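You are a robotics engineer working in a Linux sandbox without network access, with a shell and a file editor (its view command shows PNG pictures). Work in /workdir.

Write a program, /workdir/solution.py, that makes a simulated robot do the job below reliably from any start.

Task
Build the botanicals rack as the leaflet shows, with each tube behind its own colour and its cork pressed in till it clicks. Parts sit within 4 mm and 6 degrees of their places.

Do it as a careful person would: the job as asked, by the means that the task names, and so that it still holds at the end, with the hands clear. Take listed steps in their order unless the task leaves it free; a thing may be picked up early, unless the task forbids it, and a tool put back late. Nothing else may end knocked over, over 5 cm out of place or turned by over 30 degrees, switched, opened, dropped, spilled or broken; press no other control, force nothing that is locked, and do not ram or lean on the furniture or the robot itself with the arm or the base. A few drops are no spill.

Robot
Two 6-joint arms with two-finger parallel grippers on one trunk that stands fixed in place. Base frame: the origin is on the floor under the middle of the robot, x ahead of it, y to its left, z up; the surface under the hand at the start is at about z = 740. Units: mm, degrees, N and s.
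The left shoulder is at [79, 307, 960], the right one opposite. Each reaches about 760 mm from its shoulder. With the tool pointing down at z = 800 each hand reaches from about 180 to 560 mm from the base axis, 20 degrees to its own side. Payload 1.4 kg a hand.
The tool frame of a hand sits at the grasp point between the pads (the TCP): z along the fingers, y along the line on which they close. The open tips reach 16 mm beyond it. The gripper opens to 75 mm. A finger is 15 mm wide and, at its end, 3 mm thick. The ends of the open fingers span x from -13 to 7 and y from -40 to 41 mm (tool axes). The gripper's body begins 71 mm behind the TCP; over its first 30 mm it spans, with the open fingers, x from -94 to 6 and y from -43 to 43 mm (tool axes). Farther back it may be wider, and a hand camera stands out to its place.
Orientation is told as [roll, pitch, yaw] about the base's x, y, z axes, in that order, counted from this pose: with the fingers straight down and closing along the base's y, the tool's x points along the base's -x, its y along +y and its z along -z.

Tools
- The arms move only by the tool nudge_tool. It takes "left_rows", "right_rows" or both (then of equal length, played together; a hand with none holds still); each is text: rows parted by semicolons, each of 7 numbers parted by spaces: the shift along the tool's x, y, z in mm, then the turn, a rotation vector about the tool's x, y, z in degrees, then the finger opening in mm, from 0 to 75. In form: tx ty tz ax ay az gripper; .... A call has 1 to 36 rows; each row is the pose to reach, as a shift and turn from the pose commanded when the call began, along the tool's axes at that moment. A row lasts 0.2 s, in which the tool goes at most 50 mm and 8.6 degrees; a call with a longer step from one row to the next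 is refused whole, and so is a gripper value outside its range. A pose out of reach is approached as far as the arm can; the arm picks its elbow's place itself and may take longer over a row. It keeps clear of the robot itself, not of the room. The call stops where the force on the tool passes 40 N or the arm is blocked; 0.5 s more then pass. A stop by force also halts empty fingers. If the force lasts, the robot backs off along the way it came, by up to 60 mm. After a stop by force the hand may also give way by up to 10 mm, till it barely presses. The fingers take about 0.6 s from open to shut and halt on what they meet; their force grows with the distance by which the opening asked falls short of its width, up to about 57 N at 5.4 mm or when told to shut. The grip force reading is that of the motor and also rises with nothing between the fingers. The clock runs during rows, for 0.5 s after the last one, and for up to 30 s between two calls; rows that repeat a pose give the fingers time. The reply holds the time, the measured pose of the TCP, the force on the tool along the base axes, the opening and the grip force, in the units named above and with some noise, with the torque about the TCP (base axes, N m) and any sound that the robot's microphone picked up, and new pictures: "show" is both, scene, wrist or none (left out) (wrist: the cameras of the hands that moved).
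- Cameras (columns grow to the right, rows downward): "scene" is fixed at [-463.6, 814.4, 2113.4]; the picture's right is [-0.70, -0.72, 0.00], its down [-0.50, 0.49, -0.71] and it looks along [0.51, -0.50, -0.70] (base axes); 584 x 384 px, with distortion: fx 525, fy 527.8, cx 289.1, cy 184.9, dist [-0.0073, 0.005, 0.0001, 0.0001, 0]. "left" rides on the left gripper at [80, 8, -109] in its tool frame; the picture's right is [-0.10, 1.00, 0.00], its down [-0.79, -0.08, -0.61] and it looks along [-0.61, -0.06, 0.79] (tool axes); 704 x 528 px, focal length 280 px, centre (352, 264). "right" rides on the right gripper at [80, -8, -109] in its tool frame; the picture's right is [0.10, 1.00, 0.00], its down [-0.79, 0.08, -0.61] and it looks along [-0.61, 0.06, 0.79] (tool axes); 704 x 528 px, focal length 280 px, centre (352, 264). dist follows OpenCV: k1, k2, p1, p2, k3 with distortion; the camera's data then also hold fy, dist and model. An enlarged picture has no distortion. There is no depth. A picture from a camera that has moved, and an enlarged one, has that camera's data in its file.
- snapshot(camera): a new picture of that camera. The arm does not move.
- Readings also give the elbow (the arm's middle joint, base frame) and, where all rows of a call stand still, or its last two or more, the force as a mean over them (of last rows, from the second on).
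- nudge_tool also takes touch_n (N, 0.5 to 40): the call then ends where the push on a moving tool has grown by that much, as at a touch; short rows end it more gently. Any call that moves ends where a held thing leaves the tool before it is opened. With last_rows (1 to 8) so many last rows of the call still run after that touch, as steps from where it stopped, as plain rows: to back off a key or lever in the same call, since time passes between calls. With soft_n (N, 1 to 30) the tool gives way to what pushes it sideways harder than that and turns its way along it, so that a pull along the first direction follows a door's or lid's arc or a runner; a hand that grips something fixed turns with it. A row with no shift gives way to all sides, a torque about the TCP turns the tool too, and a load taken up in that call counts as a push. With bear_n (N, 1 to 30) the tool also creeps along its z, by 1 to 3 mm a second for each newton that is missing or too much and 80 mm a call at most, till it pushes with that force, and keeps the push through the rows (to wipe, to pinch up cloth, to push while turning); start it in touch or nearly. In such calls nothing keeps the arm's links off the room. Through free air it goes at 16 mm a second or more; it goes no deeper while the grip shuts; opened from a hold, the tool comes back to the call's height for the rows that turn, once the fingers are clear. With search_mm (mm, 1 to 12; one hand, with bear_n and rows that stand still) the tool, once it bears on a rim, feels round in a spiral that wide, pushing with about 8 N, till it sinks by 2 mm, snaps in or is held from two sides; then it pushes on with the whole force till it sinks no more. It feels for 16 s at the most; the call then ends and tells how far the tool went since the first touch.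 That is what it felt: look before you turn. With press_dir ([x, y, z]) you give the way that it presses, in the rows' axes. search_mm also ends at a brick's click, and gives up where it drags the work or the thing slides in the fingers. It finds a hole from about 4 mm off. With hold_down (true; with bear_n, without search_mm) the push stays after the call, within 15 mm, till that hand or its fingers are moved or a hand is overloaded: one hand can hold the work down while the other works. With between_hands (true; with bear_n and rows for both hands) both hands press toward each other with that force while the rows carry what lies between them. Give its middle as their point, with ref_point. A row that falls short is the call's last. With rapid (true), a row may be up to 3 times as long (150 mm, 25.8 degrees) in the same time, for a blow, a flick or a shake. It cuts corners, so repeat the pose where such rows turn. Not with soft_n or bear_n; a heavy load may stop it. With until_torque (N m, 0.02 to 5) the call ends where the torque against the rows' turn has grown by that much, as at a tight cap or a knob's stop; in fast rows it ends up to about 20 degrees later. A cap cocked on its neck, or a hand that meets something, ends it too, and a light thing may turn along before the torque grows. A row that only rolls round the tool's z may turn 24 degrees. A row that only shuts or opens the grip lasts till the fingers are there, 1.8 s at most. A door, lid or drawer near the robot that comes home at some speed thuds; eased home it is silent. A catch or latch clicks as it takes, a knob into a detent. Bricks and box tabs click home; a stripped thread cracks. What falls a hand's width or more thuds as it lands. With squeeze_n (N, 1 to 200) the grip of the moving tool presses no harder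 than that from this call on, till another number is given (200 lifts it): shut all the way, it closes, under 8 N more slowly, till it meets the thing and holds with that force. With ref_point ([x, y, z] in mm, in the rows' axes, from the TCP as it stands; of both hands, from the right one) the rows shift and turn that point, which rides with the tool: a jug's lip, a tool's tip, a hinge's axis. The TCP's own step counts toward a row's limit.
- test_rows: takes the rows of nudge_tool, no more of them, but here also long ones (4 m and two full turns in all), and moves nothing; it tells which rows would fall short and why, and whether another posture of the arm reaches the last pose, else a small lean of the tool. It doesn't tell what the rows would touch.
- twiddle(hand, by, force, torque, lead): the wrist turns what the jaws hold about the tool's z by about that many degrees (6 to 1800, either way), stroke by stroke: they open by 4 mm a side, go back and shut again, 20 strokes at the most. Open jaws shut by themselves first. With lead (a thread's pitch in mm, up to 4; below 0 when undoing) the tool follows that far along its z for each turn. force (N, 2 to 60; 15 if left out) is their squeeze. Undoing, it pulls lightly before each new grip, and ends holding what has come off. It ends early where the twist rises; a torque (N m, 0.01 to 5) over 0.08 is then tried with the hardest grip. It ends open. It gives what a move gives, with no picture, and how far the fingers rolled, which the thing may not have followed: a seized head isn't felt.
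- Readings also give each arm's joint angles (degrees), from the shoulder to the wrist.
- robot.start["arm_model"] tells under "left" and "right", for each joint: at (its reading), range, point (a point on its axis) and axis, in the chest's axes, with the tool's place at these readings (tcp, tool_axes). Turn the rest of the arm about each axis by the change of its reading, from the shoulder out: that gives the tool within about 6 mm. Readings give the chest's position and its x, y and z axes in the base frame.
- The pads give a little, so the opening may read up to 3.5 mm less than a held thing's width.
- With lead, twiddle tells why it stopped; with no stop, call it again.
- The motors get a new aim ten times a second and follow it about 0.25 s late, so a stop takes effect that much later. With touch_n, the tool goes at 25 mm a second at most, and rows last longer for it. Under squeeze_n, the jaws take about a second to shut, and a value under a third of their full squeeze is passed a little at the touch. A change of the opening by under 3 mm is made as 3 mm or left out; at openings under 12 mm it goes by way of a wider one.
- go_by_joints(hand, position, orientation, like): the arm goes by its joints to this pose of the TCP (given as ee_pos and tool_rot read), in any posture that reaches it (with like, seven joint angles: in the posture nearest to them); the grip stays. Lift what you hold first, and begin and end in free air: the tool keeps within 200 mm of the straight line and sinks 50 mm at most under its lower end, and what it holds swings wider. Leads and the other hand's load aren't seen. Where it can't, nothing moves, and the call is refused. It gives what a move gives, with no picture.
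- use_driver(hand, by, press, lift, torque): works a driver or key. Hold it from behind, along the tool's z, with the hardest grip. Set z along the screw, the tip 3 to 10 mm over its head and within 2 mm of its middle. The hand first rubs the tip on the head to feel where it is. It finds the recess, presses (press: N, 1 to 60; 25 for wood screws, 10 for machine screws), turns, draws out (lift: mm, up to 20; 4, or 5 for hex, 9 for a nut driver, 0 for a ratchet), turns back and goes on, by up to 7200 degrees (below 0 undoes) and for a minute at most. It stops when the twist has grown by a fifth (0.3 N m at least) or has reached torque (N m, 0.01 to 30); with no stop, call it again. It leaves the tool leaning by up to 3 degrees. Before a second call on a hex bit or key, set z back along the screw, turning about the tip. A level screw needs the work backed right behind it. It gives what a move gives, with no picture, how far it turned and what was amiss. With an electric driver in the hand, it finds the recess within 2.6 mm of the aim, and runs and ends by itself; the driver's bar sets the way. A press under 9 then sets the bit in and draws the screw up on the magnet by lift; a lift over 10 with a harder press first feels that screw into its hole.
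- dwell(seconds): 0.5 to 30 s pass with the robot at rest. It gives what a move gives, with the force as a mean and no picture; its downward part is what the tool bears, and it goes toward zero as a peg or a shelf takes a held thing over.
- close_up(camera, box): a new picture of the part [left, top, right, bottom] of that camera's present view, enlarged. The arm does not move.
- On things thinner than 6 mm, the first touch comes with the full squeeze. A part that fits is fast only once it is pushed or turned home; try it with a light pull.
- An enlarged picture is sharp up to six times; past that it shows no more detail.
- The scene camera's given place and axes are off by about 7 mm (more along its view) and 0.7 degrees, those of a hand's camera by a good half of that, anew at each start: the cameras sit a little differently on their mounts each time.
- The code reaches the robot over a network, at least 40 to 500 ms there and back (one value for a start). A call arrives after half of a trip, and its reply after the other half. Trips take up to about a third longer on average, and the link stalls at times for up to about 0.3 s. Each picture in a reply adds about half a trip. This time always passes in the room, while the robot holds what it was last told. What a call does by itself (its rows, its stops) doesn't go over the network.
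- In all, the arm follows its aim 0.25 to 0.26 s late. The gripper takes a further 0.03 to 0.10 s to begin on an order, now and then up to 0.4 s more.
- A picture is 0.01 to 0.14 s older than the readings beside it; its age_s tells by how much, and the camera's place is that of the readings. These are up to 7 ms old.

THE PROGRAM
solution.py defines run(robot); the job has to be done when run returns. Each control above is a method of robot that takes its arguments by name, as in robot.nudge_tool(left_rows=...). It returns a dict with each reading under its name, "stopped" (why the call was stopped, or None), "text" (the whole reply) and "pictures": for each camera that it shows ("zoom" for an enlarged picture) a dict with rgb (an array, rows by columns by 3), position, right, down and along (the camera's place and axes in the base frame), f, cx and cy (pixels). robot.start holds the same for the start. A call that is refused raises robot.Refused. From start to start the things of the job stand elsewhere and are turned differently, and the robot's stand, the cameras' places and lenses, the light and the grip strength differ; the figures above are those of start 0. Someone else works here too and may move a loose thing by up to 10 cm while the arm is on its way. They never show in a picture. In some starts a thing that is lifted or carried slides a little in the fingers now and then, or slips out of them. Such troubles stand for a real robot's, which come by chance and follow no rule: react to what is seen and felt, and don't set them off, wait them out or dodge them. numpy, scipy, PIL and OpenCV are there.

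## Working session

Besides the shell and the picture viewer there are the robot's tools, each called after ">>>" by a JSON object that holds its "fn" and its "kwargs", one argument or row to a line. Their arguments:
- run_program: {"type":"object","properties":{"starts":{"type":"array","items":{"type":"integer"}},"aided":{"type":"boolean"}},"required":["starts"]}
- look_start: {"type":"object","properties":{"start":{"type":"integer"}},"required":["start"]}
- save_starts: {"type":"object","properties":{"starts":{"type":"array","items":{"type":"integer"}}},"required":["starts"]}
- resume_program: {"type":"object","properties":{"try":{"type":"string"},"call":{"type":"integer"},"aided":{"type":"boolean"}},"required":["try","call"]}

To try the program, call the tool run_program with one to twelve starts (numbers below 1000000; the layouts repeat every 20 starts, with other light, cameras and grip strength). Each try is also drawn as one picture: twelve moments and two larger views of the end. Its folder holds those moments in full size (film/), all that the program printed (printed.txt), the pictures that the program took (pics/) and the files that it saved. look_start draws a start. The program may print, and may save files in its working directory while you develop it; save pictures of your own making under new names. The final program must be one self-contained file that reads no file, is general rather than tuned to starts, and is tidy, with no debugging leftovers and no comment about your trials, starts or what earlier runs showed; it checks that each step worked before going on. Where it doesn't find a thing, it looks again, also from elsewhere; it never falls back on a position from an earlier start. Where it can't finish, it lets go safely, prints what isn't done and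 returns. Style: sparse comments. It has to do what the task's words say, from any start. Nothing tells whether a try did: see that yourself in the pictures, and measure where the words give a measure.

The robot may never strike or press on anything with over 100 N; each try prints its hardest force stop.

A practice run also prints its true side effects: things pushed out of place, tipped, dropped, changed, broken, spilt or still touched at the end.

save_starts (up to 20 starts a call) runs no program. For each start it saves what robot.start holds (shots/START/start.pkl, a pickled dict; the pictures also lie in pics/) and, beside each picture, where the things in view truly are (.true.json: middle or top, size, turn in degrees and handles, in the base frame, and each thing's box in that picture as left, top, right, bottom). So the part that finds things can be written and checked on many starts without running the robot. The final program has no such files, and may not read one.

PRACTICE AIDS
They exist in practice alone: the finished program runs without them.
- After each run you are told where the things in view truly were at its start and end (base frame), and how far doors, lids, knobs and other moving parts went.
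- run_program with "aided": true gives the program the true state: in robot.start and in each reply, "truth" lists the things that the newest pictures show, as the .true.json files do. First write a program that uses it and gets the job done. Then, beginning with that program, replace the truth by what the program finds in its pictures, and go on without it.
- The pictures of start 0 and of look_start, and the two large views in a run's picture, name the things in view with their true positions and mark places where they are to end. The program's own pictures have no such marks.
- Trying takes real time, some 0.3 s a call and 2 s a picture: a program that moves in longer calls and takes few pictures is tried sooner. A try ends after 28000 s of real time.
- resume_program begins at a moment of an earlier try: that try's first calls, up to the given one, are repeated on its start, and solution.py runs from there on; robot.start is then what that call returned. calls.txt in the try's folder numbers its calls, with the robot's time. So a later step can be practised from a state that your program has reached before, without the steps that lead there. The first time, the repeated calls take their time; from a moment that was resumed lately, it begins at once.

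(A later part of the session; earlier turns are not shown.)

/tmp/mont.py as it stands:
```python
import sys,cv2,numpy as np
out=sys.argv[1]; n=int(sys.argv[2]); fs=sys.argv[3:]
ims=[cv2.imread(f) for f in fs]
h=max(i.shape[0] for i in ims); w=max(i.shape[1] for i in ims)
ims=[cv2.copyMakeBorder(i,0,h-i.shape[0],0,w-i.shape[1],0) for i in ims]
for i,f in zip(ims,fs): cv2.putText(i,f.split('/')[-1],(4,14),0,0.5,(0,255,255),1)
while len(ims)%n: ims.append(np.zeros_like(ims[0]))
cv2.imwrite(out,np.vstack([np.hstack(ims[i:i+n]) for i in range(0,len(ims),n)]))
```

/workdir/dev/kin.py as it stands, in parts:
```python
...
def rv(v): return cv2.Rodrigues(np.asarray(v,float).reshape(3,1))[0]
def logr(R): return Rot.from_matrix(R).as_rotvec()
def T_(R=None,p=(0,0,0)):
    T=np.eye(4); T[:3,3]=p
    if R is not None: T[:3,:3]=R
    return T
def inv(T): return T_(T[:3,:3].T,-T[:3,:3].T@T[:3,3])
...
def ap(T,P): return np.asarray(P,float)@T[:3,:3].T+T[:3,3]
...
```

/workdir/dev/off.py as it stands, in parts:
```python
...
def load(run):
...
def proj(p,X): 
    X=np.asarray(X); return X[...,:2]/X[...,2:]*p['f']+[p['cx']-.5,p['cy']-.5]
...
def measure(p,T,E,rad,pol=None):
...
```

>>> {"fn": "run_program", "kwargs": {
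  "starts": [0,2,3,6,7,18],
  "aided": true
}}

```text
start 0: the program ran to its end; ended at 104 s after 44 calls; force stops 0; side effects: none; picture: runs/006_start0/film.png
truly, at the start (base frame, mm): slate rack base middle [469.0, -28.0, 752.0], turned -102.0 degrees; rack side middle [399.0, 212.0, 786.0], turned -101.0 degrees; rack side middle [338.0, 322.0, 786.0], turned -100.0 degrees; holed rail middle [324.0, -119.0, 746.0], turned 94.0 degrees; juniper tube middle [536.0, -380.0, 807.0], turned -111.0 degrees; coriander tube middle [499.0, -307.0, 807.0], turned -111.0 degrees; pink pepper tube middle [516.0, -431.0, 807.0], turned -111.0 degrees; lemon peel tube middle [460.0, -410.0, 807.0], turned -111.0 degrees; cardamom tube middle [479.0, -359.0, 807.0], turned -111.0 degrees; pestle middle [555.0, -328.0, 813.0], turned -111.0 degrees; cork middle [337.0, 188.0, 753.0], turned -62.0 degrees; cork middle [569.0, 173.0, 753.0], turned 175.0 degrees; cork middle [431.0, 274.0, 753.0], turned -100.0 degrees; cork middle [485.0, 176.0, 753.0], turned -85.0 degrees; cork middle [508.0, 226.0, 753.0], turned -76.0 degrees; curing dish middle [372.0, -785.0, 758.0], turned -90.0 degrees
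truly, at the end (base frame, mm): slate rack base middle [469.0, -28.0, 752.0], turned -102.0 degrees; rack side middle [399.0, 212.0, 786.0], turned -101.0 degrees; rack side middle [338.0, 322.0, 786.0], turned -100.0 degrees; holed rail middle [324.0, -119.0, 746.0], turned 94.0 degrees; juniper tube middle [536.0, -380.0, 807.0], turned -111.0 degrees; coriander tube middle [499.0, -307.0, 807.0], turned -111.0 degrees; pink pepper tube middle [516.0, -431.0, 807.0], turned -111.0 degrees; lemon peel tube middle [460.0, -410.0, 807.0], turned -111.0 degrees; cardamom tube middle [479.0, -359.0, 807.0], turned -111.0 degrees; pestle middle [555.0, -328.0, 813.0], turned -111.0 degrees; cork middle [337.0, 188.0, 753.0], turned -62.0 degrees; cork middle [569.0, 173.0, 753.0], turned 175.0 degrees; cork middle [485.0, 176.0, 753.0], turned -85.0 degrees; cork middle [508.0, 226.0, 753.0], turned -76.0 degrees; filling block middle [507.0, -369.0, 758.0], turned -111.0 degrees; curing dish middle [372.0, -785.0, 758.0], turned -90.0 degrees
 -7. ] [-0.7  0.6 -0.3] F [-0.4, 0.8, -1.1] w 74.6 None
left 17 [444. -82. 864.] err [-0.9 -0.2 -6.8] [-0.5  0.5  0.3] F [-1.3, 0.2, 0.0] w 49.6 None
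left 18 [371.8  97.9 925. ] err [ 1.2 -2.8 -5.4] [-0.7  0.8 -0.3] F [-2.7, 0.3, -1.3] w 29.6 None
left 19 [406.9  63.  925. ] err [ 1.2 -0.2 -7.6] [-0.5  1.3  0.6] F [-0.6, -0.9, 0.0] w 13.6 None
left  [ 260.  420. 1000.] err [-0.2 -2.   0.4] [-0.7  0.2 -0.2] F [-0.9, -1.6, -1.0] w 75.0 None
right 0 [399.9 -61.3 946.5] err [ 0.  -1.8 -5.9] [0.3 0.6 0.1] F [-1.3, 0.2, -0.5] w 75.0 None
right 1 [438.7 -17.  963. ] err [ 1.9 -1.5 -5.3] [ 0.4  0.3 -0.2] F [3.2, 1.9, 1.2] w 49.9 None
right 2 [ 451.5 -137.3  960.1] err [ 2.9 -0.5 -7.5] [0.7 0.7 0.2] F [-0.1, -0.3, -1.1] w 30.1 None
right 3 [ 464.5 -118.   929.6] err [-0.3 -1.2 -3.6] [ 0.5 -0.1 -0.1] F [-1.6, -0.9, 0.1] w 14.1 None
right 4 [ 456.8 -123.7  963.7] err [ 2.4 -1.4 -8.6] [0.2 1.  0.2] F [2.3, -0.3, -0.3] w 75.0 None
right 5 [351.9 -88.  947.1] err [ 4.3  2.1 -6.6] [-0.2  0.5  0.1] F [0.9, 1.4, 0.6] w 49.9 None
right 6 [ 329.6 -124.5  957.3] err [ 2.6 -0.1 -4.7] [ 0.3  0.9 -0.4] F [0.6, -0.4, -0.5] w 30.1 None
right 7 [ 443.4 -150.2  935.7] err [ 0.2 -1.  -4.6] [ 0.3  0.1 -0.4] F [-1.3, 0.1, -0.7] w 14.1 None
right 8 [341.8 -22.8 972.8] err [ 2.9 -1.6 -8.8] [0.4 1.1 0.6] F [-0.6, -0.5, -0.7] w 75.0 None
right 9 [ 370.1 -126.7  932.9] err [ 1.   1.9 -5.9] [ 0.4  0.3 -0.3] F [0.1, -0.2, 0.5] w 49.9 None
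right 10 [ 360.2 -176.9  962.7] err [-0.   0.5 -5.2] [ 0.8 -0.1  0.3] F [-0.2, -0.6, -0.4] w 30.1 None
right 11 [379.8 -52.2 979.4] err [ 3.2 -1.8 -6.8] [0.5 0.9 0.2] F [2.7, 2.1, 1.1] w 14.1 None
right 12 [ 458.6 -163.8  931.7] err [-0.8 -1.7 -3.7] [0.4 0.3 0.1] F [-2.5, -0.9, -0.8] w 74.9 None
right 13 [343.8   2.  942.5] err [ 2.3  0.2 -5.8] [0.4 0.7 0.3] F [3.6, 3.1, 1.2] w 49.9 None
right 14 [347.9  43.5 955.1] err [ 2.5 -0.6 -9.3] [ 0.8  0.5 -0.4] F [-0.3, 0.3, -0.9] w 29.9 None
right 15 [ 351.3 -134.5  955.3] err [ 1.4  0.1 -5.4] [0.5 0.8 0.3] F [0.4, 0.7, 0.0] w 13.9 None
right 16 [405.6 -13.  933.6] err [ 1.1 -0.9 -5.2] [ 0.5  0.1 -0.1] F [-3.1, -1.2, -1.3] w 74.6 None
right 17 [426.9 -29.7 932.8] err [ 1.  -1.  -8.5] [0.2 1.  0.2] F [1.4, 0.9, 0.4] w 49.4 None
right 18 [334.5 -25.4 931.6] err [ 1.4 -0.2 -6.4] [ 0.1  0.5 -0.1] F [0.5, 0.2, 1.2] w 29.4 None
right 19 [ 446.1 -111.6  932.3] err [ 1.2 -0.7 -4.7] [ 0.7 -0.2  0. ] F [-2.3, -0.8, -1.2] w 13.4 None
right  [ 260. -420. 1000.] err [-1.6  0.9 -3.5] [0.8 0.5 0.4] F [1.2, 0.6, -0.1] w 74.7 None

start 2: the program ran to its end; ended at 108 s after 44 calls; force stops 0; side effects: none; picture: runs/006_start2/film.png
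truly, at the start (base frame, mm): slate rack base middle [478.0, 29.0, 752.0], turned 71.0 degrees; rack side middle [315.0, 246.0, 786.0], turned -109.0 degrees; rack side middle [361.0, 323.0, 786.0], turned -79.0 degrees; holed rail middle [322.0, -136.0, 746.0], turned -93.0 degrees; juniper tube middle [546.0, -268.0, 807.0], turned -109.0 degrees; coriander tube middle [507.0, -197.0, 807.0], turned -109.0 degrees; pink pepper tube middle [527.0, -320.0, 807.0], turned -109.0 degrees; lemon peel tube middle [471.0, -300.0, 807.0], turned -109.0 degrees; cardamom tube middle [489.0, -248.0, 807.0], turned -109.0 degrees; pestle middle [564.0, -217.0, 813.0], turned -109.0 degrees; cork middle [435.0, 241.0, 753.0], turned -91.0 degrees; cork middle [445.0, 298.0, 753.0], turned -75.0 degrees; cork middle [459.0, 423.0, 753.0], turned 177.0 degrees; cork middle [575.0, 306.0, 753.0], turned -56.0 degrees; cork middle [522.0, 286.0, 753.0], turned -110.0 degrees; curing dish middle [372.0, -735.0, 758.0], turned -90.0 degrees
truly, at the end (base frame, mm): slate rack base middle [478.0, 29.0, 752.0], turned 71.0 degrees; rack side middle [315.0, 246.0, 786.0], turned -109.0 degrees; rack side middle [361.0, 323.0, 786.0], turned -79.0 degrees; holed rail middle [322.0, -136.0, 746.0], turned -93.0 degrees; juniper tube middle [546.0, -268.0, 807.0], turned -109.0 degrees; coriander tube middle [507.0, -197.0, 807.0], turned -109.0 degrees; pink pepper tube middle [527.0, -320.0, 807.0], turned -109.0 degrees; lemon peel tube middle [471.0, -300.0, 807.0], turned -109.0 degrees; cardamom tube middle [489.0, -248.0, 807.0], turned -109.0 degrees; pestle middle [564.0, -217.0, 813.0], turned -109.0 degrees; cork middle [435.0, 241.0, 753.0], turned -91.0 degrees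; cork middle [445.0, 298.0, 753.0], turned -75.0 degrees; cork middle [459.0, 423.0, 753.0], turned 177.0 degrees; cork middle [575.0, 306.0, 753.0], turned -56.0 degrees; cork middle [522.0, 286.0, 753.0], turned -110.0 degrees; filling block middle [517.0, -258.0, 758.0], turned -109.0 degrees
0.7 -0.2 -0.3] F [1.9, -0.4, 0.1] w 75.0 None
left 17 [434.5 103.3 970.5] err [-0.6 -0.7  1.6] [ 1.3 -0.6  0.4] F [-5.9, 2.0, -3.0] w 49.9 None
left 18 [451.4  49.2 922.1] err [ 0.  -1.1  0.7] [ 1.  -0.4 -0.5] F [0.1, -0.6, -0.4] w 29.9 None
left 19 [345.   23.9 976.2] err [-0.3 -0.1  1.1] [ 0.8 -0.5 -0.2] F [1.1, -0.4, 0.7] w 14.0 None
left  [ 260.  420. 1000.] err [ 2.3 -0.1 -6.1] [ 0.8 -0.7  0.3] F [-0.5, -1.0, 0.1] w 75.0 None
right 0 [381.8 -14.6 964.1] err [-0.1 -2.1 -5.3] [ 1.9 -0.6 -0.5] F [-0.2, -1.7, -0.5] w 75.0 None
right 1 [ 411.6 -120.1  952.6] err [ 1.6 -1.6 -5.6] [ 2.  -0.1 -1.1] F [3.4, 2.2, 1.3] w 49.9 None
right 2 [426.8  13.3 964.2] err [ 2.1 -1.3 -4.8] [ 1.9 -1.  -1.1] F [-1.2, -0.8, 0.0] w 29.9 None
right 3 [413.7 -75.8 951.9] err [-0.8  0.3 -7.1] [ 0.9 -1.7 -0.9] F [0.8, 1.4, 1.9] w 14.0 None
right 4 [422.1 -76.2 971.7] err [-0.4 -0.9 -7.5] [ 2.  -0.8 -0.7] F [0.4, 1.3, -1.1] w 75.0 None
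right 5 [ 460.9 -119.9  945.7] err [ 0.4 -2.1 -5.3] [ 1.7 -0.7 -1.3] F [3.2, 2.2, 1.0] w 49.9 None
right 6 [371.6  98.4 937.1] err [ 1.7 -1.5 -7.7] [ 0.8 -1.5 -1.2] F [-1.5, -2.2, -0.5] w 29.9 None
right 7 [418.5 -34.7 965.4] err [ 0.4 -1.5 -5.6] [ 2.1 -0.2 -1. ] F [-2.6, 0.8, -0.1] w 14.0 None
right 8 [468.6 -25.  927.3] err [ 1.8 -3.  -1.7] [ 1.6 -1.2 -0.8] F [-5.4, -4.0, -1.8] w 75.0 None
right 9 [445.8  20.  964.5] err [-0.3 -2.  -7.1] [ 1.7 -0.7 -1. ] F [-1.2, -0.1, -1.0] w 49.9 None
right 10 [461.4  -2.  942.2] err [-0.4 -1.  -7.6] [ 1.4 -0.9 -1.2] F [-2.1, -1.9, -1.7] w 29.9 None
right 11 [368.5 -62.9 926.1] err [-1.2 -3.6 -9.2] [ 2.2 -0.5 -0.5] F [-0.7, -0.8, -0.7] w 14.0 None
right 12 [386.8 -52.4 946.4] err [ 0.  -1.8 -7.3] [ 1.3 -0.9 -1.1] F [3.5, 1.8, 1.0] w 75.0 None
right 13 [441.9 -39.6 960.9] err [ 0.9 -3.2 -2.3] [ 2.4  0.7 -0.4] F [1.2, 0.4, 1.5] w 49.9 None
right 14 [412.6 -84.5 925.4] err [ 0.  -0.1 -6.6] [ 1.6 -0.8 -1. ] F [0.4, 0.8, 0.1] w 29.9 None
right 15 [ 449.2 -113.5  969.2] err [ 0.7  0.4 -4.6] [ 1.6  0.6 -1.2] F [0.3, 1.0, 0.1] w 14.0 None
right 16 [414.6 -44.  953. ] err [ 1.6 -3.4 -8.8] [ 1.5  0.2 -1.4] F [0.5, 1.0, 0.7] w 74.8 None
right 17 [410.3 -33.5 969. ] err [ 0.1 -1.4 -4.9] [ 0.4 -2.  -0.6] F [-0.7, -1.6, -1.3] w 49.7 None
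right 18 [378.7 -84.6 940. ] err [ 1.6 -1.7 -5.1] [2.5 0.5 0.1] F [0.1, -0.6, -1.2] w 29.7 None
right 19 [ 407.3 -106.8  973.1] err [ 0.2  0.5 -5.5] [ 1.4 -0.6 -1.4] F [-0.7, 0.8, 0.5] w 13.8 None
right  [ 260. -420. 1000.] err [ 2.   2.  -1.8] [ 1.1 -1.9 -0.8] F [-2.9, 1.6, -1.4] w 75.0 None

start 3: the program ran to its end; ended at 115 s after 44 calls; force stops 0; side effects: none; picture: runs/006_start3/film.png
truly, at the start (base frame, mm): slate rack base middle [424.0, -121.0, 752.0], turned 89.0 degrees; rack side middle [235.0, 138.0, 786.0], turned -94.0 degrees; rack side middle [248.0, 189.0, 786.0], turned -95.0 degrees; holed rail middle [273.0, -135.0, 746.0], turned 71.0 degrees; juniper tube middle [479.0, -459.0, 807.0], turned -84.0 degrees; coriander tube middle [414.0, -410.0, 807.0], turned -84.0 degrees; pink pepper tube middle [484.0, -514.0, 807.0], turned -84.0 degrees; lemon peel tube middle [424.0, -520.0, 807.0], turned -84.0 degrees; cardamom tube middle [419.0, -465.0, 807.0], turned -84.0 degrees; pestle middle [473.0, -404.0, 813.0], turned -84.0 degrees; cork middle [301.0, 73.0, 753.0], turned -150.0 degrees; cork middle [358.0, 105.0, 753.0], turned -114.0 degrees; cork middle [322.0, 236.0, 753.0], turned -92.0 degrees; cork middle [531.0, 114.0, 753.0], turned -105.0 degrees; cork middle [425.0, 181.0, 753.0], turned -89.0 degrees; filling block middle [449.0, -462.0, 758.0], turned -84.0 degrees
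truly, at the end (base frame, mm): slate rack base middle [424.0, -121.0, 752.0], turned 89.0 degrees; rack side middle [235.0, 138.0, 786.0], turned -94.0 degrees; rack side middle [248.0, 189.0, 786.0], turned -95.0 degrees; holed rail middle [273.0, -135.0, 746.0], turned 71.0 degrees; juniper tube middle [479.0, -459.0, 807.0], turned -84.0 degrees; coriander tube middle [414.0, -410.0, 807.0], turned -84.0 degrees; pink pepper tube middle [484.0, -514.0, 807.0], turned -84.0 degrees; lemon peel tube middle [424.0, -520.0, 807.0], turned -84.0 degrees; cardamom tube middle [419.0, -465.0, 807.0], turned -84.0 degrees; pestle middle [473.0, -404.0, 813.0], turned -84.0 degrees; cork middle [301.0, 73.0, 753.0], turned -150.0 degrees; cork middle [358.0, 105.0, 753.0], turned -114.0 degrees; cork middle [322.0, 236.0, 753.0], turned -92.0 degrees; cork middle [531.0, 114.0, 753.0], turned -105.0 degrees; cork middle [425.0, 181.0, 753.0], turned -89.0 degrees; filling block middle [449.0, -462.0, 758.0], turned -84.0 degrees
.5] F [-2.0, 0.9, -0.5] w 74.9 None
left 17 [412.5 -85.6 918.3] err [1.  1.4 0.8] [-0.1 -0.3 -0.3] F [-4.3, 5.6, -2.2] w 50.2 None
left 18 [406.9  22.5 925. ] err [ 0.9 -0.2 -1.5] [-0.4  0.3  0. ] F [1.6, -0.2, -0.1] w 30.0 None
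left 19 [350.1  19.1 925. ] err [1.  0.6 1.8] [ 0.  -0.6  0.3] F [-2.0, 2.3, -1.7] w 13.9 None
left  [ 260.  420. 1000.] err [ 0.2 -0.3 -1.7] [-0.3 -0.3 -0. ] F [-1.6, -1.8, -2.7] w 74.9 None
right 0 [ 361.3 -146.9  928.9] err [-0.8 -3.4 -7. ] [0.3 1.2 0.5] F [-1.2, -1.2, 0.2] w 74.9 None
right 1 [303.2 -82.8 957.9] err [ 0.3 -0.7 -7. ] [0.8 0.1 0.1] F [-0.9, -1.4, -0.7] w 50.2 None
right 2 [ 362.5 -252.2  956.6] err [ 0.5  0.1 -6.1] [ 0.9  1.1 -0.1] F [0.3, 0.0, 0.4] w 30.0 None
right 3 [ 387.6 -259.4  950.2] err [ 0.2  0.9 -5.3] [ 0.6 -0.3 -0.4] F [-1.4, 1.3, -1.0] w 13.9 None
right 4 [ 417.3 -192.5  934.8] err [-0.5 -1.9 -5.2] [0.9 0.8 0.6] F [-1.0, 0.1, -0.1] w 74.6 None
right 5 [ 356.2 -229.3  978.8] err [ 0.4  1.3 -6.1] [ 0.8  0.4 -0.7] F [1.2, 0.0, 0.4] w 49.5 None
right 6 [ 421.2 -234.3  962.2] err [ 0.2 -0.1 -4.8] [ 1.1 -0.  -0.1] F [-1.6, 0.5, -0.7] w 29.7 None
right 7 [358.2 -54.  963.3] err [-1.1 -0.4 -9.9] [ 0.5  1.3 -0.3] F [1.4, 0.4, 1.3] w 13.5 None
right 8 [336.6 -29.  962.2] err [-0.7 -1.1 -9.6] [ 0.7  0.7 -0.2] F [-1.6, -0.5, -0.9] w 74.9 None
right 9 [ 347.3 -264.2  955.4] err [-0.8 -0.1 -4.6] [ 1.   0.7 -0.1] F [-1.8, 0.0, -1.2] w 50.2 None
right 10 [ 419.  -198.7  945. ] err [-0.2 -0.8 -6.5] [ 0.7 -0.4 -0.1] F [0.0, -1.1, 0.5] w 30.0 None
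right 11 [ 346.9 -122.4  938.7] err [-0.  -0.4 -8.8] [ 1.2  0.3 -0.1] F [1.2, 0.5, 0.7] w 13.9 None
right 12 [384.  -39.  952.8] err [ 0.5 -1.3 -8.1] [0.7 0.4 0.2] F [0.0, -1.1, -0.7] w 74.9 None
right 13 [ 413.2 -123.2  928.7] err [-1.2  0.7 -8.8] [ 0.9  0.6 -0.7] F [0.8, 0.7, 1.5] w 49.8 None
right 14 [369.5 -38.3 952.2] err [ 0.5 -0.8 -8.6] [ 0.4  0.3 -0.5] F [-1.2, -0.9, -0.5] w 29.7 None
right 15 [371.  -31.9 950.2] err [ 0.7 -1.  -8. ] [0.3 0.9 0.2] F [-1.3, -1.2, -1.1] w 13.9 None
right 16 [ 322.4 -156.9  945.5] err [-0.1  1.1 -7.7] [ 0.6  1.3 -0.7] F [-0.2, 0.7, 0.5] w 74.9 None
right 17 [ 366.5 -134.9  925.4] err [-0.8 -1.  -7. ] [ 0.4  0.7 -0.2] F [-1.0, -1.0, -0.3] w 50.2 None
right 18 [375.3 -75.  925.8] err [ 0.4 -1.5 -8.1] [0.2 0.8 0.4] F [-0.9, -0.6, -0.1] w 30.0 None
right 19 [402.4 -94.4 949.7] err [-1.2  0.7 -8.9] [ 0.9 -0.  -0.5] F [-0.4, -1.1, 0.2] w 13.9 None
right  [ 260. -420. 1000.] err [ 0.   1.  -1.9] [ 1.2  0.4 -0. ] F [-1.8, 1.5, -1.7] w 74.9 None

start 6: the program ran to its end; ended at 102 s after 44 calls; force stops 0; side effects: none; picture: runs/006_start6/film.png
truly, at the start (base frame, mm): slate rack base middle [494.0, -12.0, 752.0], turned -122.0 degrees; rack side middle [357.0, 220.0, 786.0], turned -79.0 degrees; rack side middle [404.0, 295.0, 786.0], turned -66.0 degrees; holed rail middle [322.0, 11.0, 746.0], turned 92.0 degrees; juniper tube middle [447.0, -360.0, 807.0], turned -91.0 degrees; coriander tube middle [389.0, -304.0, 807.0], turned -91.0 degrees; pink pepper tube middle [446.0, -415.0, 807.0], turned -91.0 degrees; lemon peel tube middle [386.0, -414.0, 807.0], turned -91.0 degrees; cardamom tube middle [387.0, -359.0, 807.0], turned -91.0 degrees; pestle middle [449.0, -305.0, 813.0], turned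 -91.0 degrees; cork middle [428.0, 194.0, 753.0], turned -99.0 degrees; cork middle [476.0, 227.0, 753.0], turned -95.0 degrees; cork middle [600.0, 361.0, 753.0], turned -42.0 degrees; cork middle [566.0, 218.0, 753.0], turned -91.0 degrees; cork middle [544.0, 337.0, 753.0], turned -95.0 degrees; filling block middle [417.0, -359.0, 758.0], turned -91.0 degrees
truly, at the end (base frame, mm): slate rack base middle [494.0, -12.0, 752.0], turned -122.0 degrees; rack side middle [357.0, 220.0, 786.0], turned -79.0 degrees; rack side middle [404.0, 295.0, 786.0], turned -66.0 degrees; holed rail middle [322.0, 11.0, 746.0], turned 92.0 degrees; juniper tube middle [447.0, -360.0, 807.0], turned -91.0 degrees; coriander tube middle [389.0, -304.0, 807.0], turned -91.0 degrees; pink pepper tube middle [446.0, -415.0, 807.0], turned -91.0 degrees; lemon peel tube middle [386.0, -414.0, 807.0], turned -91.0 degrees; cardamom tube middle [387.0, -359.0, 807.0], turned -91.0 degrees; pestle middle [449.0, -305.0, 813.0], turned -91.0 degrees; cork middle [428.0, 194.0, 753.0], turned -99.0 degrees; cork middle [476.0, 227.0, 753.0], turned -95.0 degrees; cork middle [600.0, 361.0, 753.0], turned -42.0 degrees; cork middle [566.0, 218.0, 753.0], turned -91.0 degrees; cork middle [544.0, 337.0, 753.0], turned -95.0 degrees; filling block middle [417.0, -359.0, 758.0], turned -91.0 degrees
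927.2] err [-0.6 -1.3 -2. ] [0.3 0.5 0.5] F [0.8, -0.7, 0.2] w 74.9 None
left 17 [376.2 -20.5 950.8] err [-0.5  0.3  1.1] [ 0.1 -0.5 -0.3] F [-3.4, 2.9, -1.5] w 50.0 None
left 18 [354.9  28.2 925. ] err [ 0.7  0.1 -1.1] [ 0.1  0.  -0.3] F [1.6, -0.7, -0.2] w 29.7 None
left 19 [362.9 -21.  868.1] err [0.  0.1 2.2] [ 0.8 -0.1 -0.3] F [-1.0, 1.3, -0.4] w 14.0 None
left  [ 260.  420. 1000.] err [ 1.9 -1.3 -0.6] [ 0.5 -0.2  0.3] F [-3.2, -1.5, -1.9] w 74.5 None
right 0 [354.3 -14.3 926.2] err [-3.9 -1.4  2.3] [-0.6 -0.3  0.2] F [-0.2, -1.1, -0.2] w 74.9 None
right 1 [363.3  77.6 974.6] err [-0.2 -1.4  2.5] [-0.8 -0.3 -0. ] F [-2.2, -2.6, -1.1] w 50.0 None
right 2 [355.6 -24.4 969.2] err [0.3 1.5 0.1] [-0.2 -0.1 -0.1] F [0.7, 0.9, -0.3] w 30.1 None
right 3 [419.7 -35.4 927.4] err [-1.2  2.9  1.6] [-0.6 -1.1  0.2] F [-2.2, -0.9, 0.4] w 14.0 None
right 4 [444.6 -93.  974.6] err [-2.   0.5 -2. ] [-0.1 -0.3  0.1] F [1.9, 2.1, 0.1] w 74.9 None
right 5 [393.9 -42.3 975.5] err [-0.1 -0.2  1.4] [-0.2  0.1  0.1] F [1.5, 0.5, 1.0] w 50.0 None
right 6 [423.7 -42.3 955.3] err [-1.6  1.8  2.4] [-0.5 -0.2  0.1] F [-0.7, -0.2, -0.3] w 30.1 None
right 7 [489.  -65.3 971.8] err [-0.6  2.   0.5] [-0.1 -0.4  0. ] F [3.0, 1.6, 0.8] w 14.0 None
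right 8 [413.7 -98.5 977. ] err [0.3 0.7 1.1] [-0.7  0.2  0.1] F [1.8, 0.6, 1.0] w 74.9 None
right 9 [418.6 -16.7 938.7] err [ 2.3 -1.4 -0.5] [ 0.1 -0.1  0. ] F [1.7, 0.7, -1.0] w 50.0 None
right 10 [382.2  78.1 971. ] err [ 0.2 -1.2  4.1] [-0.9 -0.5  0.3] F [-0.9, -1.6, -0.2] w 30.1 None
right 11 [433.2 -59.4 958.6] err [-0.3  0.9 -0.6] [-0.2  0.1  0.4] F [2.9, 3.4, 1.2] w 14.0 None
right 12 [398.1 -82.8 955.6] err [0.  0.1 2.5] [-0.2 -0.9  0.2] F [0.2, -2.0, -0.5] w 74.5 None
right 13 [ 397.6 -100.4  945.3] err [0.1 2.3 2.1] [-0.6 -0.5 -0.3] F [-0.2, -1.1, 0.3] w 49.3 None
right 14 [411.7 -25.3 950.7] err [ 0.9 -1.  -0.2] [0.1 0.1 0.5] F [1.3, -0.2, 0.4] w 29.4 None
right 15 [380.6 -94.8 976.8] err [-0.5  1.7  1.1] [-0.7 -0.6 -0.3] F [-0.7, 0.0, -1.6] w 13.6 None
right 16 [ 366.5 -158.2  950. ] err [1.3 1.9 0.1] [-0.3 -0.2  0.2] F [1.3, -0.3, -0.3] w 74.9 None
right 17 [377.3  61.4 973.4] err [ 1.1 -2.1  3.7] [-0.6 -0.2  0.5] F [1.7, 0.3, 0.4] w 50.0 None
right 18 [406.   59.9 969. ] err [0.6 1.5 3.7] [-0.3 -0.9  0.2] F [-1.3, -1.1, -0.3] w 30.1 None
right 19 [ 408.1 -142.5  950.2] err [1.  2.  0.8] [-0.6 -0.1 -0. ] F [2.1, 0.4, 0.5] w 14.0 None
right  [ 260. -420. 1000.] err [-0.4  3.1 -5.9] [-0.7 -0.3  0.1] F [1.1, -0.9, 0.1] w 74.9 None

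start 7: the program ran to its end; ended at 97 s after 44 calls; force stops 0; side effects: none; picture: runs/006_start7/film.png
truly, at the start (base frame, mm): slate rack base middle [366.0, -41.0, 752.0], turned -95.0 degrees; rack side middle [253.0, 161.0, 786.0], turned -108.0 degrees; rack side middle [305.0, 266.0, 786.0], turned -67.0 degrees; holed rail middle [231.0, -35.0, 746.0], turned -94.0 degrees; juniper tube middle [360.0, -322.0, 807.0], turned -54.0 degrees; coriander tube middle [279.0, -312.0, 807.0], turned -54.0 degrees; pink pepper tube middle [392.0, -367.0, 807.0], turned -54.0 degrees; lemon peel tube middle [343.0, -402.0, 807.0], turned -54.0 degrees; cardamom tube middle [311.0, -357.0, 807.0], turned -54.0 degrees; pestle middle [327.0, -277.0, 813.0], turned -54.0 degrees; cork middle [319.0, 210.0, 753.0], turned -85.0 degrees; cork middle [401.0, 174.0, 753.0], turned -107.0 degrees; cork middle [376.0, 345.0, 753.0], turned -109.0 degrees; cork middle [481.0, 259.0, 753.0], turned 129.0 degrees; cork middle [316.0, 155.0, 753.0], turned -96.0 degrees; filling block middle [335.0, -339.0, 758.0], turned -54.0 degrees
truly, at the end (base frame, mm): slate rack base middle [366.0, -41.0, 752.0], turned -95.0 degrees; rack side middle [253.0, 161.0, 786.0], turned -108.0 degrees; rack side middle [305.0, 266.0, 786.0], turned -67.0 degrees; holed rail middle [231.0, -35.0, 746.0], turned -94.0 degrees; juniper tube middle [360.0, -322.0, 807.0], turned -54.0 degrees; coriander tube middle [279.0, -312.0, 807.0], turned -54.0 degrees; pink pepper tube middle [392.0, -367.0, 807.0], turned -54.0 degrees; lemon peel tube middle [343.0, -402.0, 807.0], turned -54.0 degrees; cardamom tube middle [311.0, -357.0, 807.0], turned -54.0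 degrees; pestle middle [327.0, -277.0, 813.0], turned -54.0 degrees; cork middle [401.0, 174.0, 753.0], turned -107.0 degrees; cork middle [376.0, 345.0, 753.0], turned -109.0 degrees; cork middle [481.0, 259.0, 753.0], turned 129.0 degrees; cork middle [316.0, 155.0, 753.0], turned -96.0 degrees; filling block middle [335.0, -339.0, 758.0], turned -54.0 degrees; curing dish middle [272.0, -785.0, 758.0], turned -90.0 degrees
.1 0.1 0.4] F [0.7, -0.8, -0.6] w 75.0 None
left 17 [362.9  66.3 925. ] err [-1.3  0.7 -4. ] [-0.4  0.2  0.1] F [1.0, -0.8, -0.9] w 50.0 None
left 18 [347.9  98.4 925. ] err [0.8 0.3 0.7] [-0.4 -0.4  0. ] F [-0.7, 1.2, 0.4] w 30.0 None
left 19 [351.2  39.8 925. ] err [ 1.6  1.3 -1.5] [0.1 0.2 0.4] F [0.6, -0.8, -0.7] w 14.0 None
left  [ 260.  420. 1000.] err [ 0.  -0.5  0.2] [ 0.2 -0.4  0. ] F [-2.5, -2.1, -1.4] w 75.0 None
right 0 [339.1 -77.8 978.1] err [-1.3  0.8  2.8] [-0.5 -0.4  0.2] F [-3.3, -1.9, -1.3] w 75.0 None
right 1 [304.4  -6.7 958.8] err [ 1.6 -1.   0.8] [ 0.3 -0.3  0.4] F [1.5, 1.1, 0.1] w 50.0 None
right 2 [304.8 -66.8 958.2] err [ 1.1 -0.6  0.5] [-0.1 -0.1 -0.2] F [1.3, 0.6, 0.5] w 30.0 None
right 3 [323.2 -89.2 974.3] err [-1.2  0.3  0.4] [-0.7 -0.3  0.1] F [-1.2, 0.1, 0.1] w 14.0 None
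right 4 [292.6 -15.7 969.2] err [-0.2 -0.4  2.7] [ 0.1 -0.6  0.4] F [0.7, 1.3, 0.4] w 74.8 None
right 5 [365.4 -96.4 929.4] err [0.1 1.9 0.1] [-0.2  0.3 -0.4] F [0.1, 0.9, 0.8] w 49.7 None
right 6 [ 314.2 -167.6  938.1] err [ 1.3  1.2 -0.1] [-0.2 -0.1 -0. ] F [2.3, 0.9, 1.1] w 29.7 None
right 7 [ 311.3 -127.   971.1] err [-0.3 -0.8  0. ] [-0.1 -0.3 -0. ] F [-0.9, 0.0, -0.6] w 13.7 None
right 8 [345.9  44.6 959.1] err [0.8 0.  2.4] [-0.6 -0.2  0.1] F [-2.0, -2.6, 0.3] w 75.0 None
right 9 [ 304.9 -113.9  933. ] err [0.7 0.4 1.1] [ 0.1 -0.1  0.3] F [2.1, 2.0, 1.1] w 50.0 None
right 10 [363.3 -78.8 926.2] err [-1.3  0.5  0.9] [-0.6 -0.3 -0.1] F [-0.8, 0.0, -0.8] w 30.0 None
right 11 [ 333.5 -106.8  926. ] err [0.7 2.2 0.3] [ 0.2 -0.1  0.2] F [0.9, 1.2, -0.5] w 14.0 None
right 12 [ 363.  -157.7  976.2] err [-1.1  0.1  0.2] [-0.2 -0.4  0.2] F [-1.5, -0.2, -1.5] w 75.0 None
right 13 [322.3 -20.3 961.4] err [-2.9  0.6  0.7] [-0.2 -0.7 -0. ] F [-0.7, -1.7, -0.7] w 50.0 None
right 14 [ 360.8 -159.3  950.2] err [ 1.4  0.1 -1.5] [-0.2  0.2 -0.2] F [-0.5, 0.5, 0.6] w 30.0 None
right 15 [243.1 -73.  968.8] err [ 1.  -1.   1.2] [ 0.1 -0.4  0.5] F [-3.2, -2.1, -2.2] w 14.0 None
right 16 [ 364.1 -123.8  965.8] err [-1.2 -0.5  0.4] [-0.3  0.  -0.1] F [-0.5, -0.1, 0.3] w 74.8 None
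right 17 [ 339.  -122.7  961.1] err [1.2 0.4 1. ] [0.1 0.2 0.3] F [2.9, 0.7, 0.9] w 49.7 None
right 18 [3.466e+02 3.000e-01 9.663e+02] err [ 0.5 -0.8  1.4] [-0.3 -0.8  0.4] F [-2.1, -1.5, -1.1] w 29.7 None
right 19 [334.5  41.3 978.5] err [ 0.3 -2.3 -1.9] [-0.3  0.4  0.1] F [1.0, 0.6, -0.1] w 13.7 None
right  [ 260. -420. 1000.] err [-1.8  0.7 -2.9] [-0.4 -0.2  0.2] F [-1.6, 0.3, -1.7] w 75.0 None

start 18: the program ran to its end; ended at 122 s after 44 calls; force stops 0; side effects: none; picture: runs/006_start18/film.png
truly, at the start (base frame, mm): slate rack base middle [520.0, -49.0, 752.0], turned 91.0 degrees; rack side middle [294.0, 178.0, 786.0], turned -117.0 degrees; rack side middle [341.0, 315.0, 786.0], turned -61.0 degrees; holed rail middle [340.0, -57.0, 746.0], turned 78.0 degrees; juniper tube middle [456.0, -338.0, 807.0], turned -86.0 degrees; coriander tube middle [392.0, -288.0, 807.0], turned -86.0 degrees; pink pepper tube middle [460.0, -393.0, 807.0], turned -86.0 degrees; lemon peel tube middle [401.0, -398.0, 807.0], turned -86.0 degrees; cardamom tube middle [396.0, -343.0, 807.0], turned -86.0 degrees; pestle middle [452.0, -283.0, 813.0], turned -86.0 degrees; cork middle [527.0, 169.0, 753.0], turned -149.0 degrees; cork middle [378.0, 183.0, 753.0], turned -117.0 degrees; cork middle [402.0, 264.0, 753.0], turned -84.0 degrees; cork middle [585.0, 222.0, 753.0], turned -55.0 degrees; cork middle [479.0, 255.0, 753.0], turned -122.0 degrees; filling block middle [426.0, -340.0, 758.0], turned -86.0 degrees
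truly, at the end (base frame, mm): slate rack base middle [520.0, -49.0, 752.0], turned 91.0 degrees; rack side middle [294.0, 178.0, 786.0], turned -117.0 degrees; rack side middle [341.0, 315.0, 786.0], turned -61.0 degrees; holed rail middle [340.0, -57.0, 746.0], turned 78.0 degrees; juniper tube middle [456.0, -338.0, 807.0], turned -86.0 degrees; coriander tube middle [392.0, -288.0, 807.0], turned -86.0 degrees; pink pepper tube middle [460.0, -393.0, 807.0], turned -86.0 degrees; lemon peel tube middle [401.0, -398.0, 807.0], turned -86.0 degrees; cardamom tube middle [396.0, -343.0, 807.0], turned -86.0 degrees; pestle middle [452.0, -283.0, 813.0], turned -86.0 degrees; cork middle [527.0, 169.0, 753.0], turned -149.0 degrees; cork middle [378.0, 183.0, 753.0], turned -117.0 degrees; cork middle [402.0, 264.0, 753.0], turned -84.0 degrees; cork middle [585.0, 222.0, 753.0], turned -55.0 degrees; cork middle [479.0, 255.0, 753.0], turned -122.0 degrees; filling block middle [426.0, -340.0, 758.0], turned -86.0 degrees
[2.4, -1.4, 0.1] w 74.5 None
left 17 [446.1 -69.3 889.8] err [ 2.3  3.4 -3.8] [-0.9  0.4 -0.5] F [-1.3, 1.9, -0.3] w 49.5 None
left 18 [437.1  19.9 925. ] err [  1.9   1.4 -10.9] [-0.3  1.3 -0.2] F [-2.9, 2.5, -0.7] w 29.5 None
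left 19 [508.1  26.4 925. ] err [-1.7  0.9 -6.2] [-0.4  0.3  0.8] F [-1.5, 1.2, -0.4] w 13.5 None
left  [ 260.  420. 1000.] err [ 2.4 -0.1 -1.9] [-0.9 -0.2 -0.2] F [1.6, 0.8, 0.9] w 75.0 None
right 0 [ 393.8 -158.3  940.8] err [ 0.5 -4.5 -2.9] [1.  0.7 0.1] F [-1.2, -0.4, -0.2] w 75.0 None
right 1 [469.4 -57.5 939. ] err [-0.  -0.4 -4.6] [ 0.4 -0.  -0.3] F [-0.4, 1.2, 1.0] w 50.0 None
right 2 [497.1 -47.8 976.4] err [ 1.8  0.3 -4.3] [ 1.1 -0.2 -0.1] F [-4.7, -2.6, -2.4] w 30.0 None
right 3 [ 435.  -128.8  928.8] err [ 1.6  0.3 -7.4] [ 0.7 -0.2 -0.6] F [0.5, 0.7, 0.5] w 14.0 None
right 4 [ 444.9 -146.   946.2] err [ 1.1 -0.1 -3.5] [ 0.8 -0.7  0. ] F [-3.2, -1.6, -0.9] w 75.0 None
right 5 [ 386.8 -116.9  927.7] err [ 1.8 -2.6 -4.2] [1.4 0.7 0.1] F [1.6, 1.1, 0.2] w 50.0 None
right 6 [ 415.9 -110.8  960.9] err [ 0.1  0.3 -2.9] [ 0.4 -0.1 -0.8] F [-0.6, -0.4, -0.7] w 30.0 None
right 7 [459.9 -56.7 964. ] err [ 1.3  0.8 -2.4] [ 0.1 -0.3 -0.5] F [-0.6, -0.6, -0.2] w 14.0 None
right 8 [388.8 -70.1 953.7] err [ 2.4  0.9 -6.5] [ 0.9  0.3 -0.3] F [2.1, 1.7, 0.3] w 75.0 None
right 9 [402.1 -46.8 947.4] err [ 0.5 -0.3 -4.4] [ 0.8  0.3 -0.3] F [-0.1, 0.5, 0.1] w 50.0 None
right 10 [481.3 -70.6 950.3] err [-0.  -0.6 -2.3] [ 0.6  0.  -0.1] F [-2.1, -0.9, -1.0] w 30.0 None
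right 11 [ 457.1 -142.3  930.5] err [ 1.5  0.1 -5.7] [ 0.6 -0.4 -0.4] F [1.2, -0.3, -0.3] w 14.0 None
right 12 [385.5 -42.5 938.4] err [ 0.8 -5.5 -9.3] [ 1.2 -0.2 -0.2] F [-1.1, -0.6, -1.3] w 74.8 None
right 13 [503.7 -91.  936.9] err [-0.2 -1.8 -3.9] [ 1.  -0.1 -0.2] F [-2.3, -0.7, -0.1] w 49.8 None
right 14 [ 436.2 -149.8  979.4] err [-0.2  2.3 -5.5] [ 0.3 -0.3 -0.5] F [0.4, 0.9, 1.0] w 29.8 None
right 15 [391.3 -45.3 933.4] err [ 0.2 -2.9 -8.6] [ 0.7  0.2 -0.5] F [2.3, 2.7, 0.4] w 13.8 None
right 16 [ 394.9 -187.6  968.8] err [ 1.2 -0.2 -3.3] [ 0.5 -1.  -0.1] F [-2.5, -1.9, -1.8] w 74.8 None
right 17 [500.3 -31.9 940.9] err [ 4.2 -2.1 -2. ] [ 1.  -0.5  0.3] F [-5.6, -4.6, -1.6] w 49.8 None
right 18 [ 445.9 -128.7  974.3] err [ 0.8 -1.6 -7. ] [ 1.2  0.3 -0. ] F [1.4, 0.8, -0.2] w 29.8 None
right 19 [404.1 -44.1 978.8] err [ 1.3 -2.  -7.9] [1.  0.6 0.2] F [-2.2, -1.3, -0.5] w 13.8 None
right  [ 260. -420. 1000.] err [1.1 3.1 0.2] [ 0.7 -0.4  0.4] F [-1.5, 2.4, -1.0] w 75.0 None
```

```bash
ls /workdir/runs; df -h /workdir
```

```text
002_start5
003_start5
004_start1
005_start1
006_start0
006_start18
006_start2
006_start3
006_start6
006_start7
Filesystem      Size  Used Avail Use% Mounted on
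/dev/vda        252G  2.0G   80G   3% /
```

```bash
cd /workdir
cp /tmp/mont.py dev/mont.py
cd dev; cat > fingfit.py <<'E'
from off import *
from scipy.optimize import least_squares
import itertools, scipy.sparse as sp
MN=T_(rv(np.radians([-28.45,-31.38,91.77])),[79.5,7.7,-109])
def mir(p,h): return p if h=='left' else dict(p,rgb=np.ascontiguousarray(p['rgb'][:,::-1]))
V,_=pickle.load(open('fing.pkl','rb')); V=V+[2.6,0,-3.2]
V[0,4]=V[0,3]+(V[0,4]-V[0,3])*.25; V[1,4]=V[1,3]+(V[1,4]-V[1,3])*.6;V[3,4]=V[3,3]+(V[3,4]-V[3,3])*.7
V0=V.copy(); ch=[(-1,1),(-1,-1),(1,-1),(1,1)]
def model(V,w):
    E=[];pol=[]
    for (side,pl),v in zip(ch,V):
        for a,b,n in zip(v[:-1],v[1:],(3,4,6,5)):
            t=(np.arange(n)+.5)/n; u=(b-a)/np.linalg.norm(b-a)
            E.append(np.c_[a+t[:,None]*(b-a)+[0,side*w/2,0],np.tile(u,(n,1))]); pol+=[-pl]*n
    return np.vstack(E),np.array(pol)
views=[];cams=[]
def addcam(ps):
    E,pol=model(V,75); sc=0
    D=np.array(list(itertools.product(np.arange(-10,10.1,1),np.arange(-10,10.1,1),np.arange(-20,20.1,2))))
    for p in [p for p in ps if p['w']>74]:
        g=np.log(cv2.GaussianBlur(p['rgb'].astype('f4').mean(2),(0,0),1.2)+10)
        Xc=ap(inv(MN),E[:,:3]); uv=proj(p,Xc); t=proj(p,ap(inv(MN),E[:,:3]+E[:,3:]))-uv; t/=np.linalg.norm(t,axis=1)[:,None]; n=np.c_[t[:,1],-t[:,0]]*pol[:,None]
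        U=proj(p,Xc[None]-D[:,None]); a=(U+2*n).astype('f4'); b=(U-2*n).astype('f4')
        sc=sc+np.clip(cv2.remap(g,a[...,0],a[...,1],1)-cv2.remap(g,b[...,0],b[...,1],1),-.3,.6).mean(1)
    cams.append(MN@T_(None,D[sc.argmax()])); views.extend((len(cams)-1,p) for p in ps)
names=[]
for s in (0,2,3,6,7,18):
    L,P=load(f'006_start{s}/..' if 0 else f'006_start{s}')
    for h in ('left','right'): addcam([mir(p,h) for p in P if p['h']==h and p['w']>20][:9]); names.append((s,h))
for s in range(20):
    if s in (0,2,3,6,7,18): continue
    d=pickle.load(open(f'/workdir/shots/{s}/start.pkl','rb'))
    for h in ('left','right'): addcam([mir(dict(d['pictures'][h],w=d[h+'_gripper_width']),h)]); names.append((s,h))
nc=len(cams)
for it in range(6):
    Ms=[]
    for c,p in views:
        E,pol=model(V,p['w']); Ms.append(measure(p,inv(cams[c]),E,3 if it<3 else 2,pol))
    for gn in range(4):
        H=np.zeros((60+6*nc,)*2); g=np.zeros(len(H)); R=[]
        E0={}
        for (c,p),m in zip(views,Ms):
            def res(V,C):
                E,_=model(V,p['w']); return ((proj(p,ap(inv(C),E[:,:3]))-m[0])*m[1]).sum(1)
            r=res(V,cams[c]); w=(m[2]>4)/(1+(r/.4)**2)/.3**2
            if 'B' not in globals(): B=np.array([model(V+d.reshape(V.shape),0)[0][:,:3]-model(V,0)[0][:,:3] for d in np.eye(60)])
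            X=model(V,p['w'])[0][:,:3]; Ci=inv(cams[c]); Xc=ap(Ci,X)
            G=np.c_[m[1],-(m[1]*Xc[:,:2]).sum(1)/Xc[:,2]]*p['f']/Xc[:,2:]
            Jv=np.einsum('knj,nj->nk',B,G@Ci[:3,:3]); Jc=np.c_[-np.cross(Xc,G),-G]
            Jm=np.c_[Jv,Jc]; ix=np.r_[:60,60+6*c:66+6*c]; H[np.ix_(ix,ix)]+=Jm.T@(Jm*w[:,None]); g[ix]+=Jm.T@(w*r); R.append(r[m[2]>4])
        H[:60,:60]+=np.eye(60)/25; g[:60]+=(V-V0).ravel()/25
        for c in range(nc):
            D=inv(MN)@cams[c]; w=1/np.r_[np.radians([.4]*3),2.5,2.5,6]**2; ix=np.r_[60+6*c:66+6*c]; H[ix,ix]+=w; g[ix]+=w*np.r_[logr(D[:3,:3]),D[:3,3]]
        x=-np.linalg.solve(H,g); V=V+x[:60].reshape(V.shape)
        for c in range(nc): cams[c]=cams[c]@T_(rv(x[60+6*c:63+6*c]),x[63+6*c:66+6*c])
    print(np.percentile(abs(np.concatenate(R)),[50,80,95]))
D=np.array([np.r_[np.degrees(logr((inv(MN)@C)[:3,:3])),(inv(MN)@C)[:3,3],C[:3,3]-MN[:3,3]] for C in cams])
print(D[:12]);print(D.mean(0),D.std(0),abs(D).max(0)); print(V.reshape(4,15))
pickle.dump((V,dict(zip(names,cams))),open('/workdir/dev/fing2.pkl','wb'))
E
time python3 fingfit.py
```

```text
[0.11 0.25 1.23]
[0.1  0.26 1.98]
[0.09 0.23 1.43]
[0.09 0.24 1.24]
[0.09 0.23 1.29]
[0.09 0.24 1.18]
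[[ 0.01 -0.36 -0.26 -2.49  2.7  -7.02  2.4  -2.27 -7.2 ]
 [ 0.17  0.27 -0.53 -0.95 -0.09 -7.19  4.55 -0.51 -5.63]
 [-0.44  0.03  0.18  5.75  1.17 -1.85 -0.35  5.74 -2.18]
 [ 0.12 -0.12  0.17  1.18  2.16 -1.16 -1.11  1.07 -2.24]
 [-0.12 -0.17  0.26  2.31 -1.54 -2.72  2.64  2.58 -1.21]
 [-0.37  0.35 -0.32 -0.36 -3.08 -4.07  4.94  0.13 -1.34]
 [ 0.39  0.    0.25 -3.34  3.88  0.68 -3.14 -3.66 -1.84]
 [ 0.07 -0.09 -0.09 -0.94 -3.76 -0.49  3.35 -0.61  1.91]
 [ 0.35 -0.16 -0.04  2.07 -2.29 -2.64  3.21  2.4  -0.69]
 [-0.26  0.13  0.39 -0.86 -0.27  7.96 -4.55 -1.32  6.45]
 [-0.29  0.14 -0.37  3.03  2.67 -2.31 -1.    2.95 -3.46]
 [ 0.33  0.24  0.2   0.1   4.84  6.71 -7.91 -0.67  2.35]]
[-0.   -0.   -0.09  0.01 -0.1   0.07  0.03  0.02  0.12] [0.24 0.24 0.26 2.25 2.36 5.45 3.62 2.22 4.72] [ 0.57  0.82  0.69  5.78  4.84 10.63  7.91  5.74 10.07]
[[  6.07  -3.28  11.87   5.99  -5.07   2.     6.18  -7.51 -12.47   6.22 -24.55 -53.36  12.95 -20.93 -60.17]
 [  9.13  -0.66  14.13  -4.3   -0.22  15.53 -17.85  -0.36   1.24 -37.33  -1.68 -20.17 -46.36  -2.18 -30.8 ]
 [  5.91   3.03  11.82   5.94   6.9   -9.99   6.16   7.48 -13.09   6.12  13.92 -28.36   5.99  22.12 -47.59]
 [  4.49   0.03  15.63  -5.03  -0.07  15.44 -17.83  -0.1    0.69 -30.99   0.83 -13.56 -39.91   1.43 -23.57]]
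real	0m8.058s
user	0m7.611s
sys	0m0.631s
```

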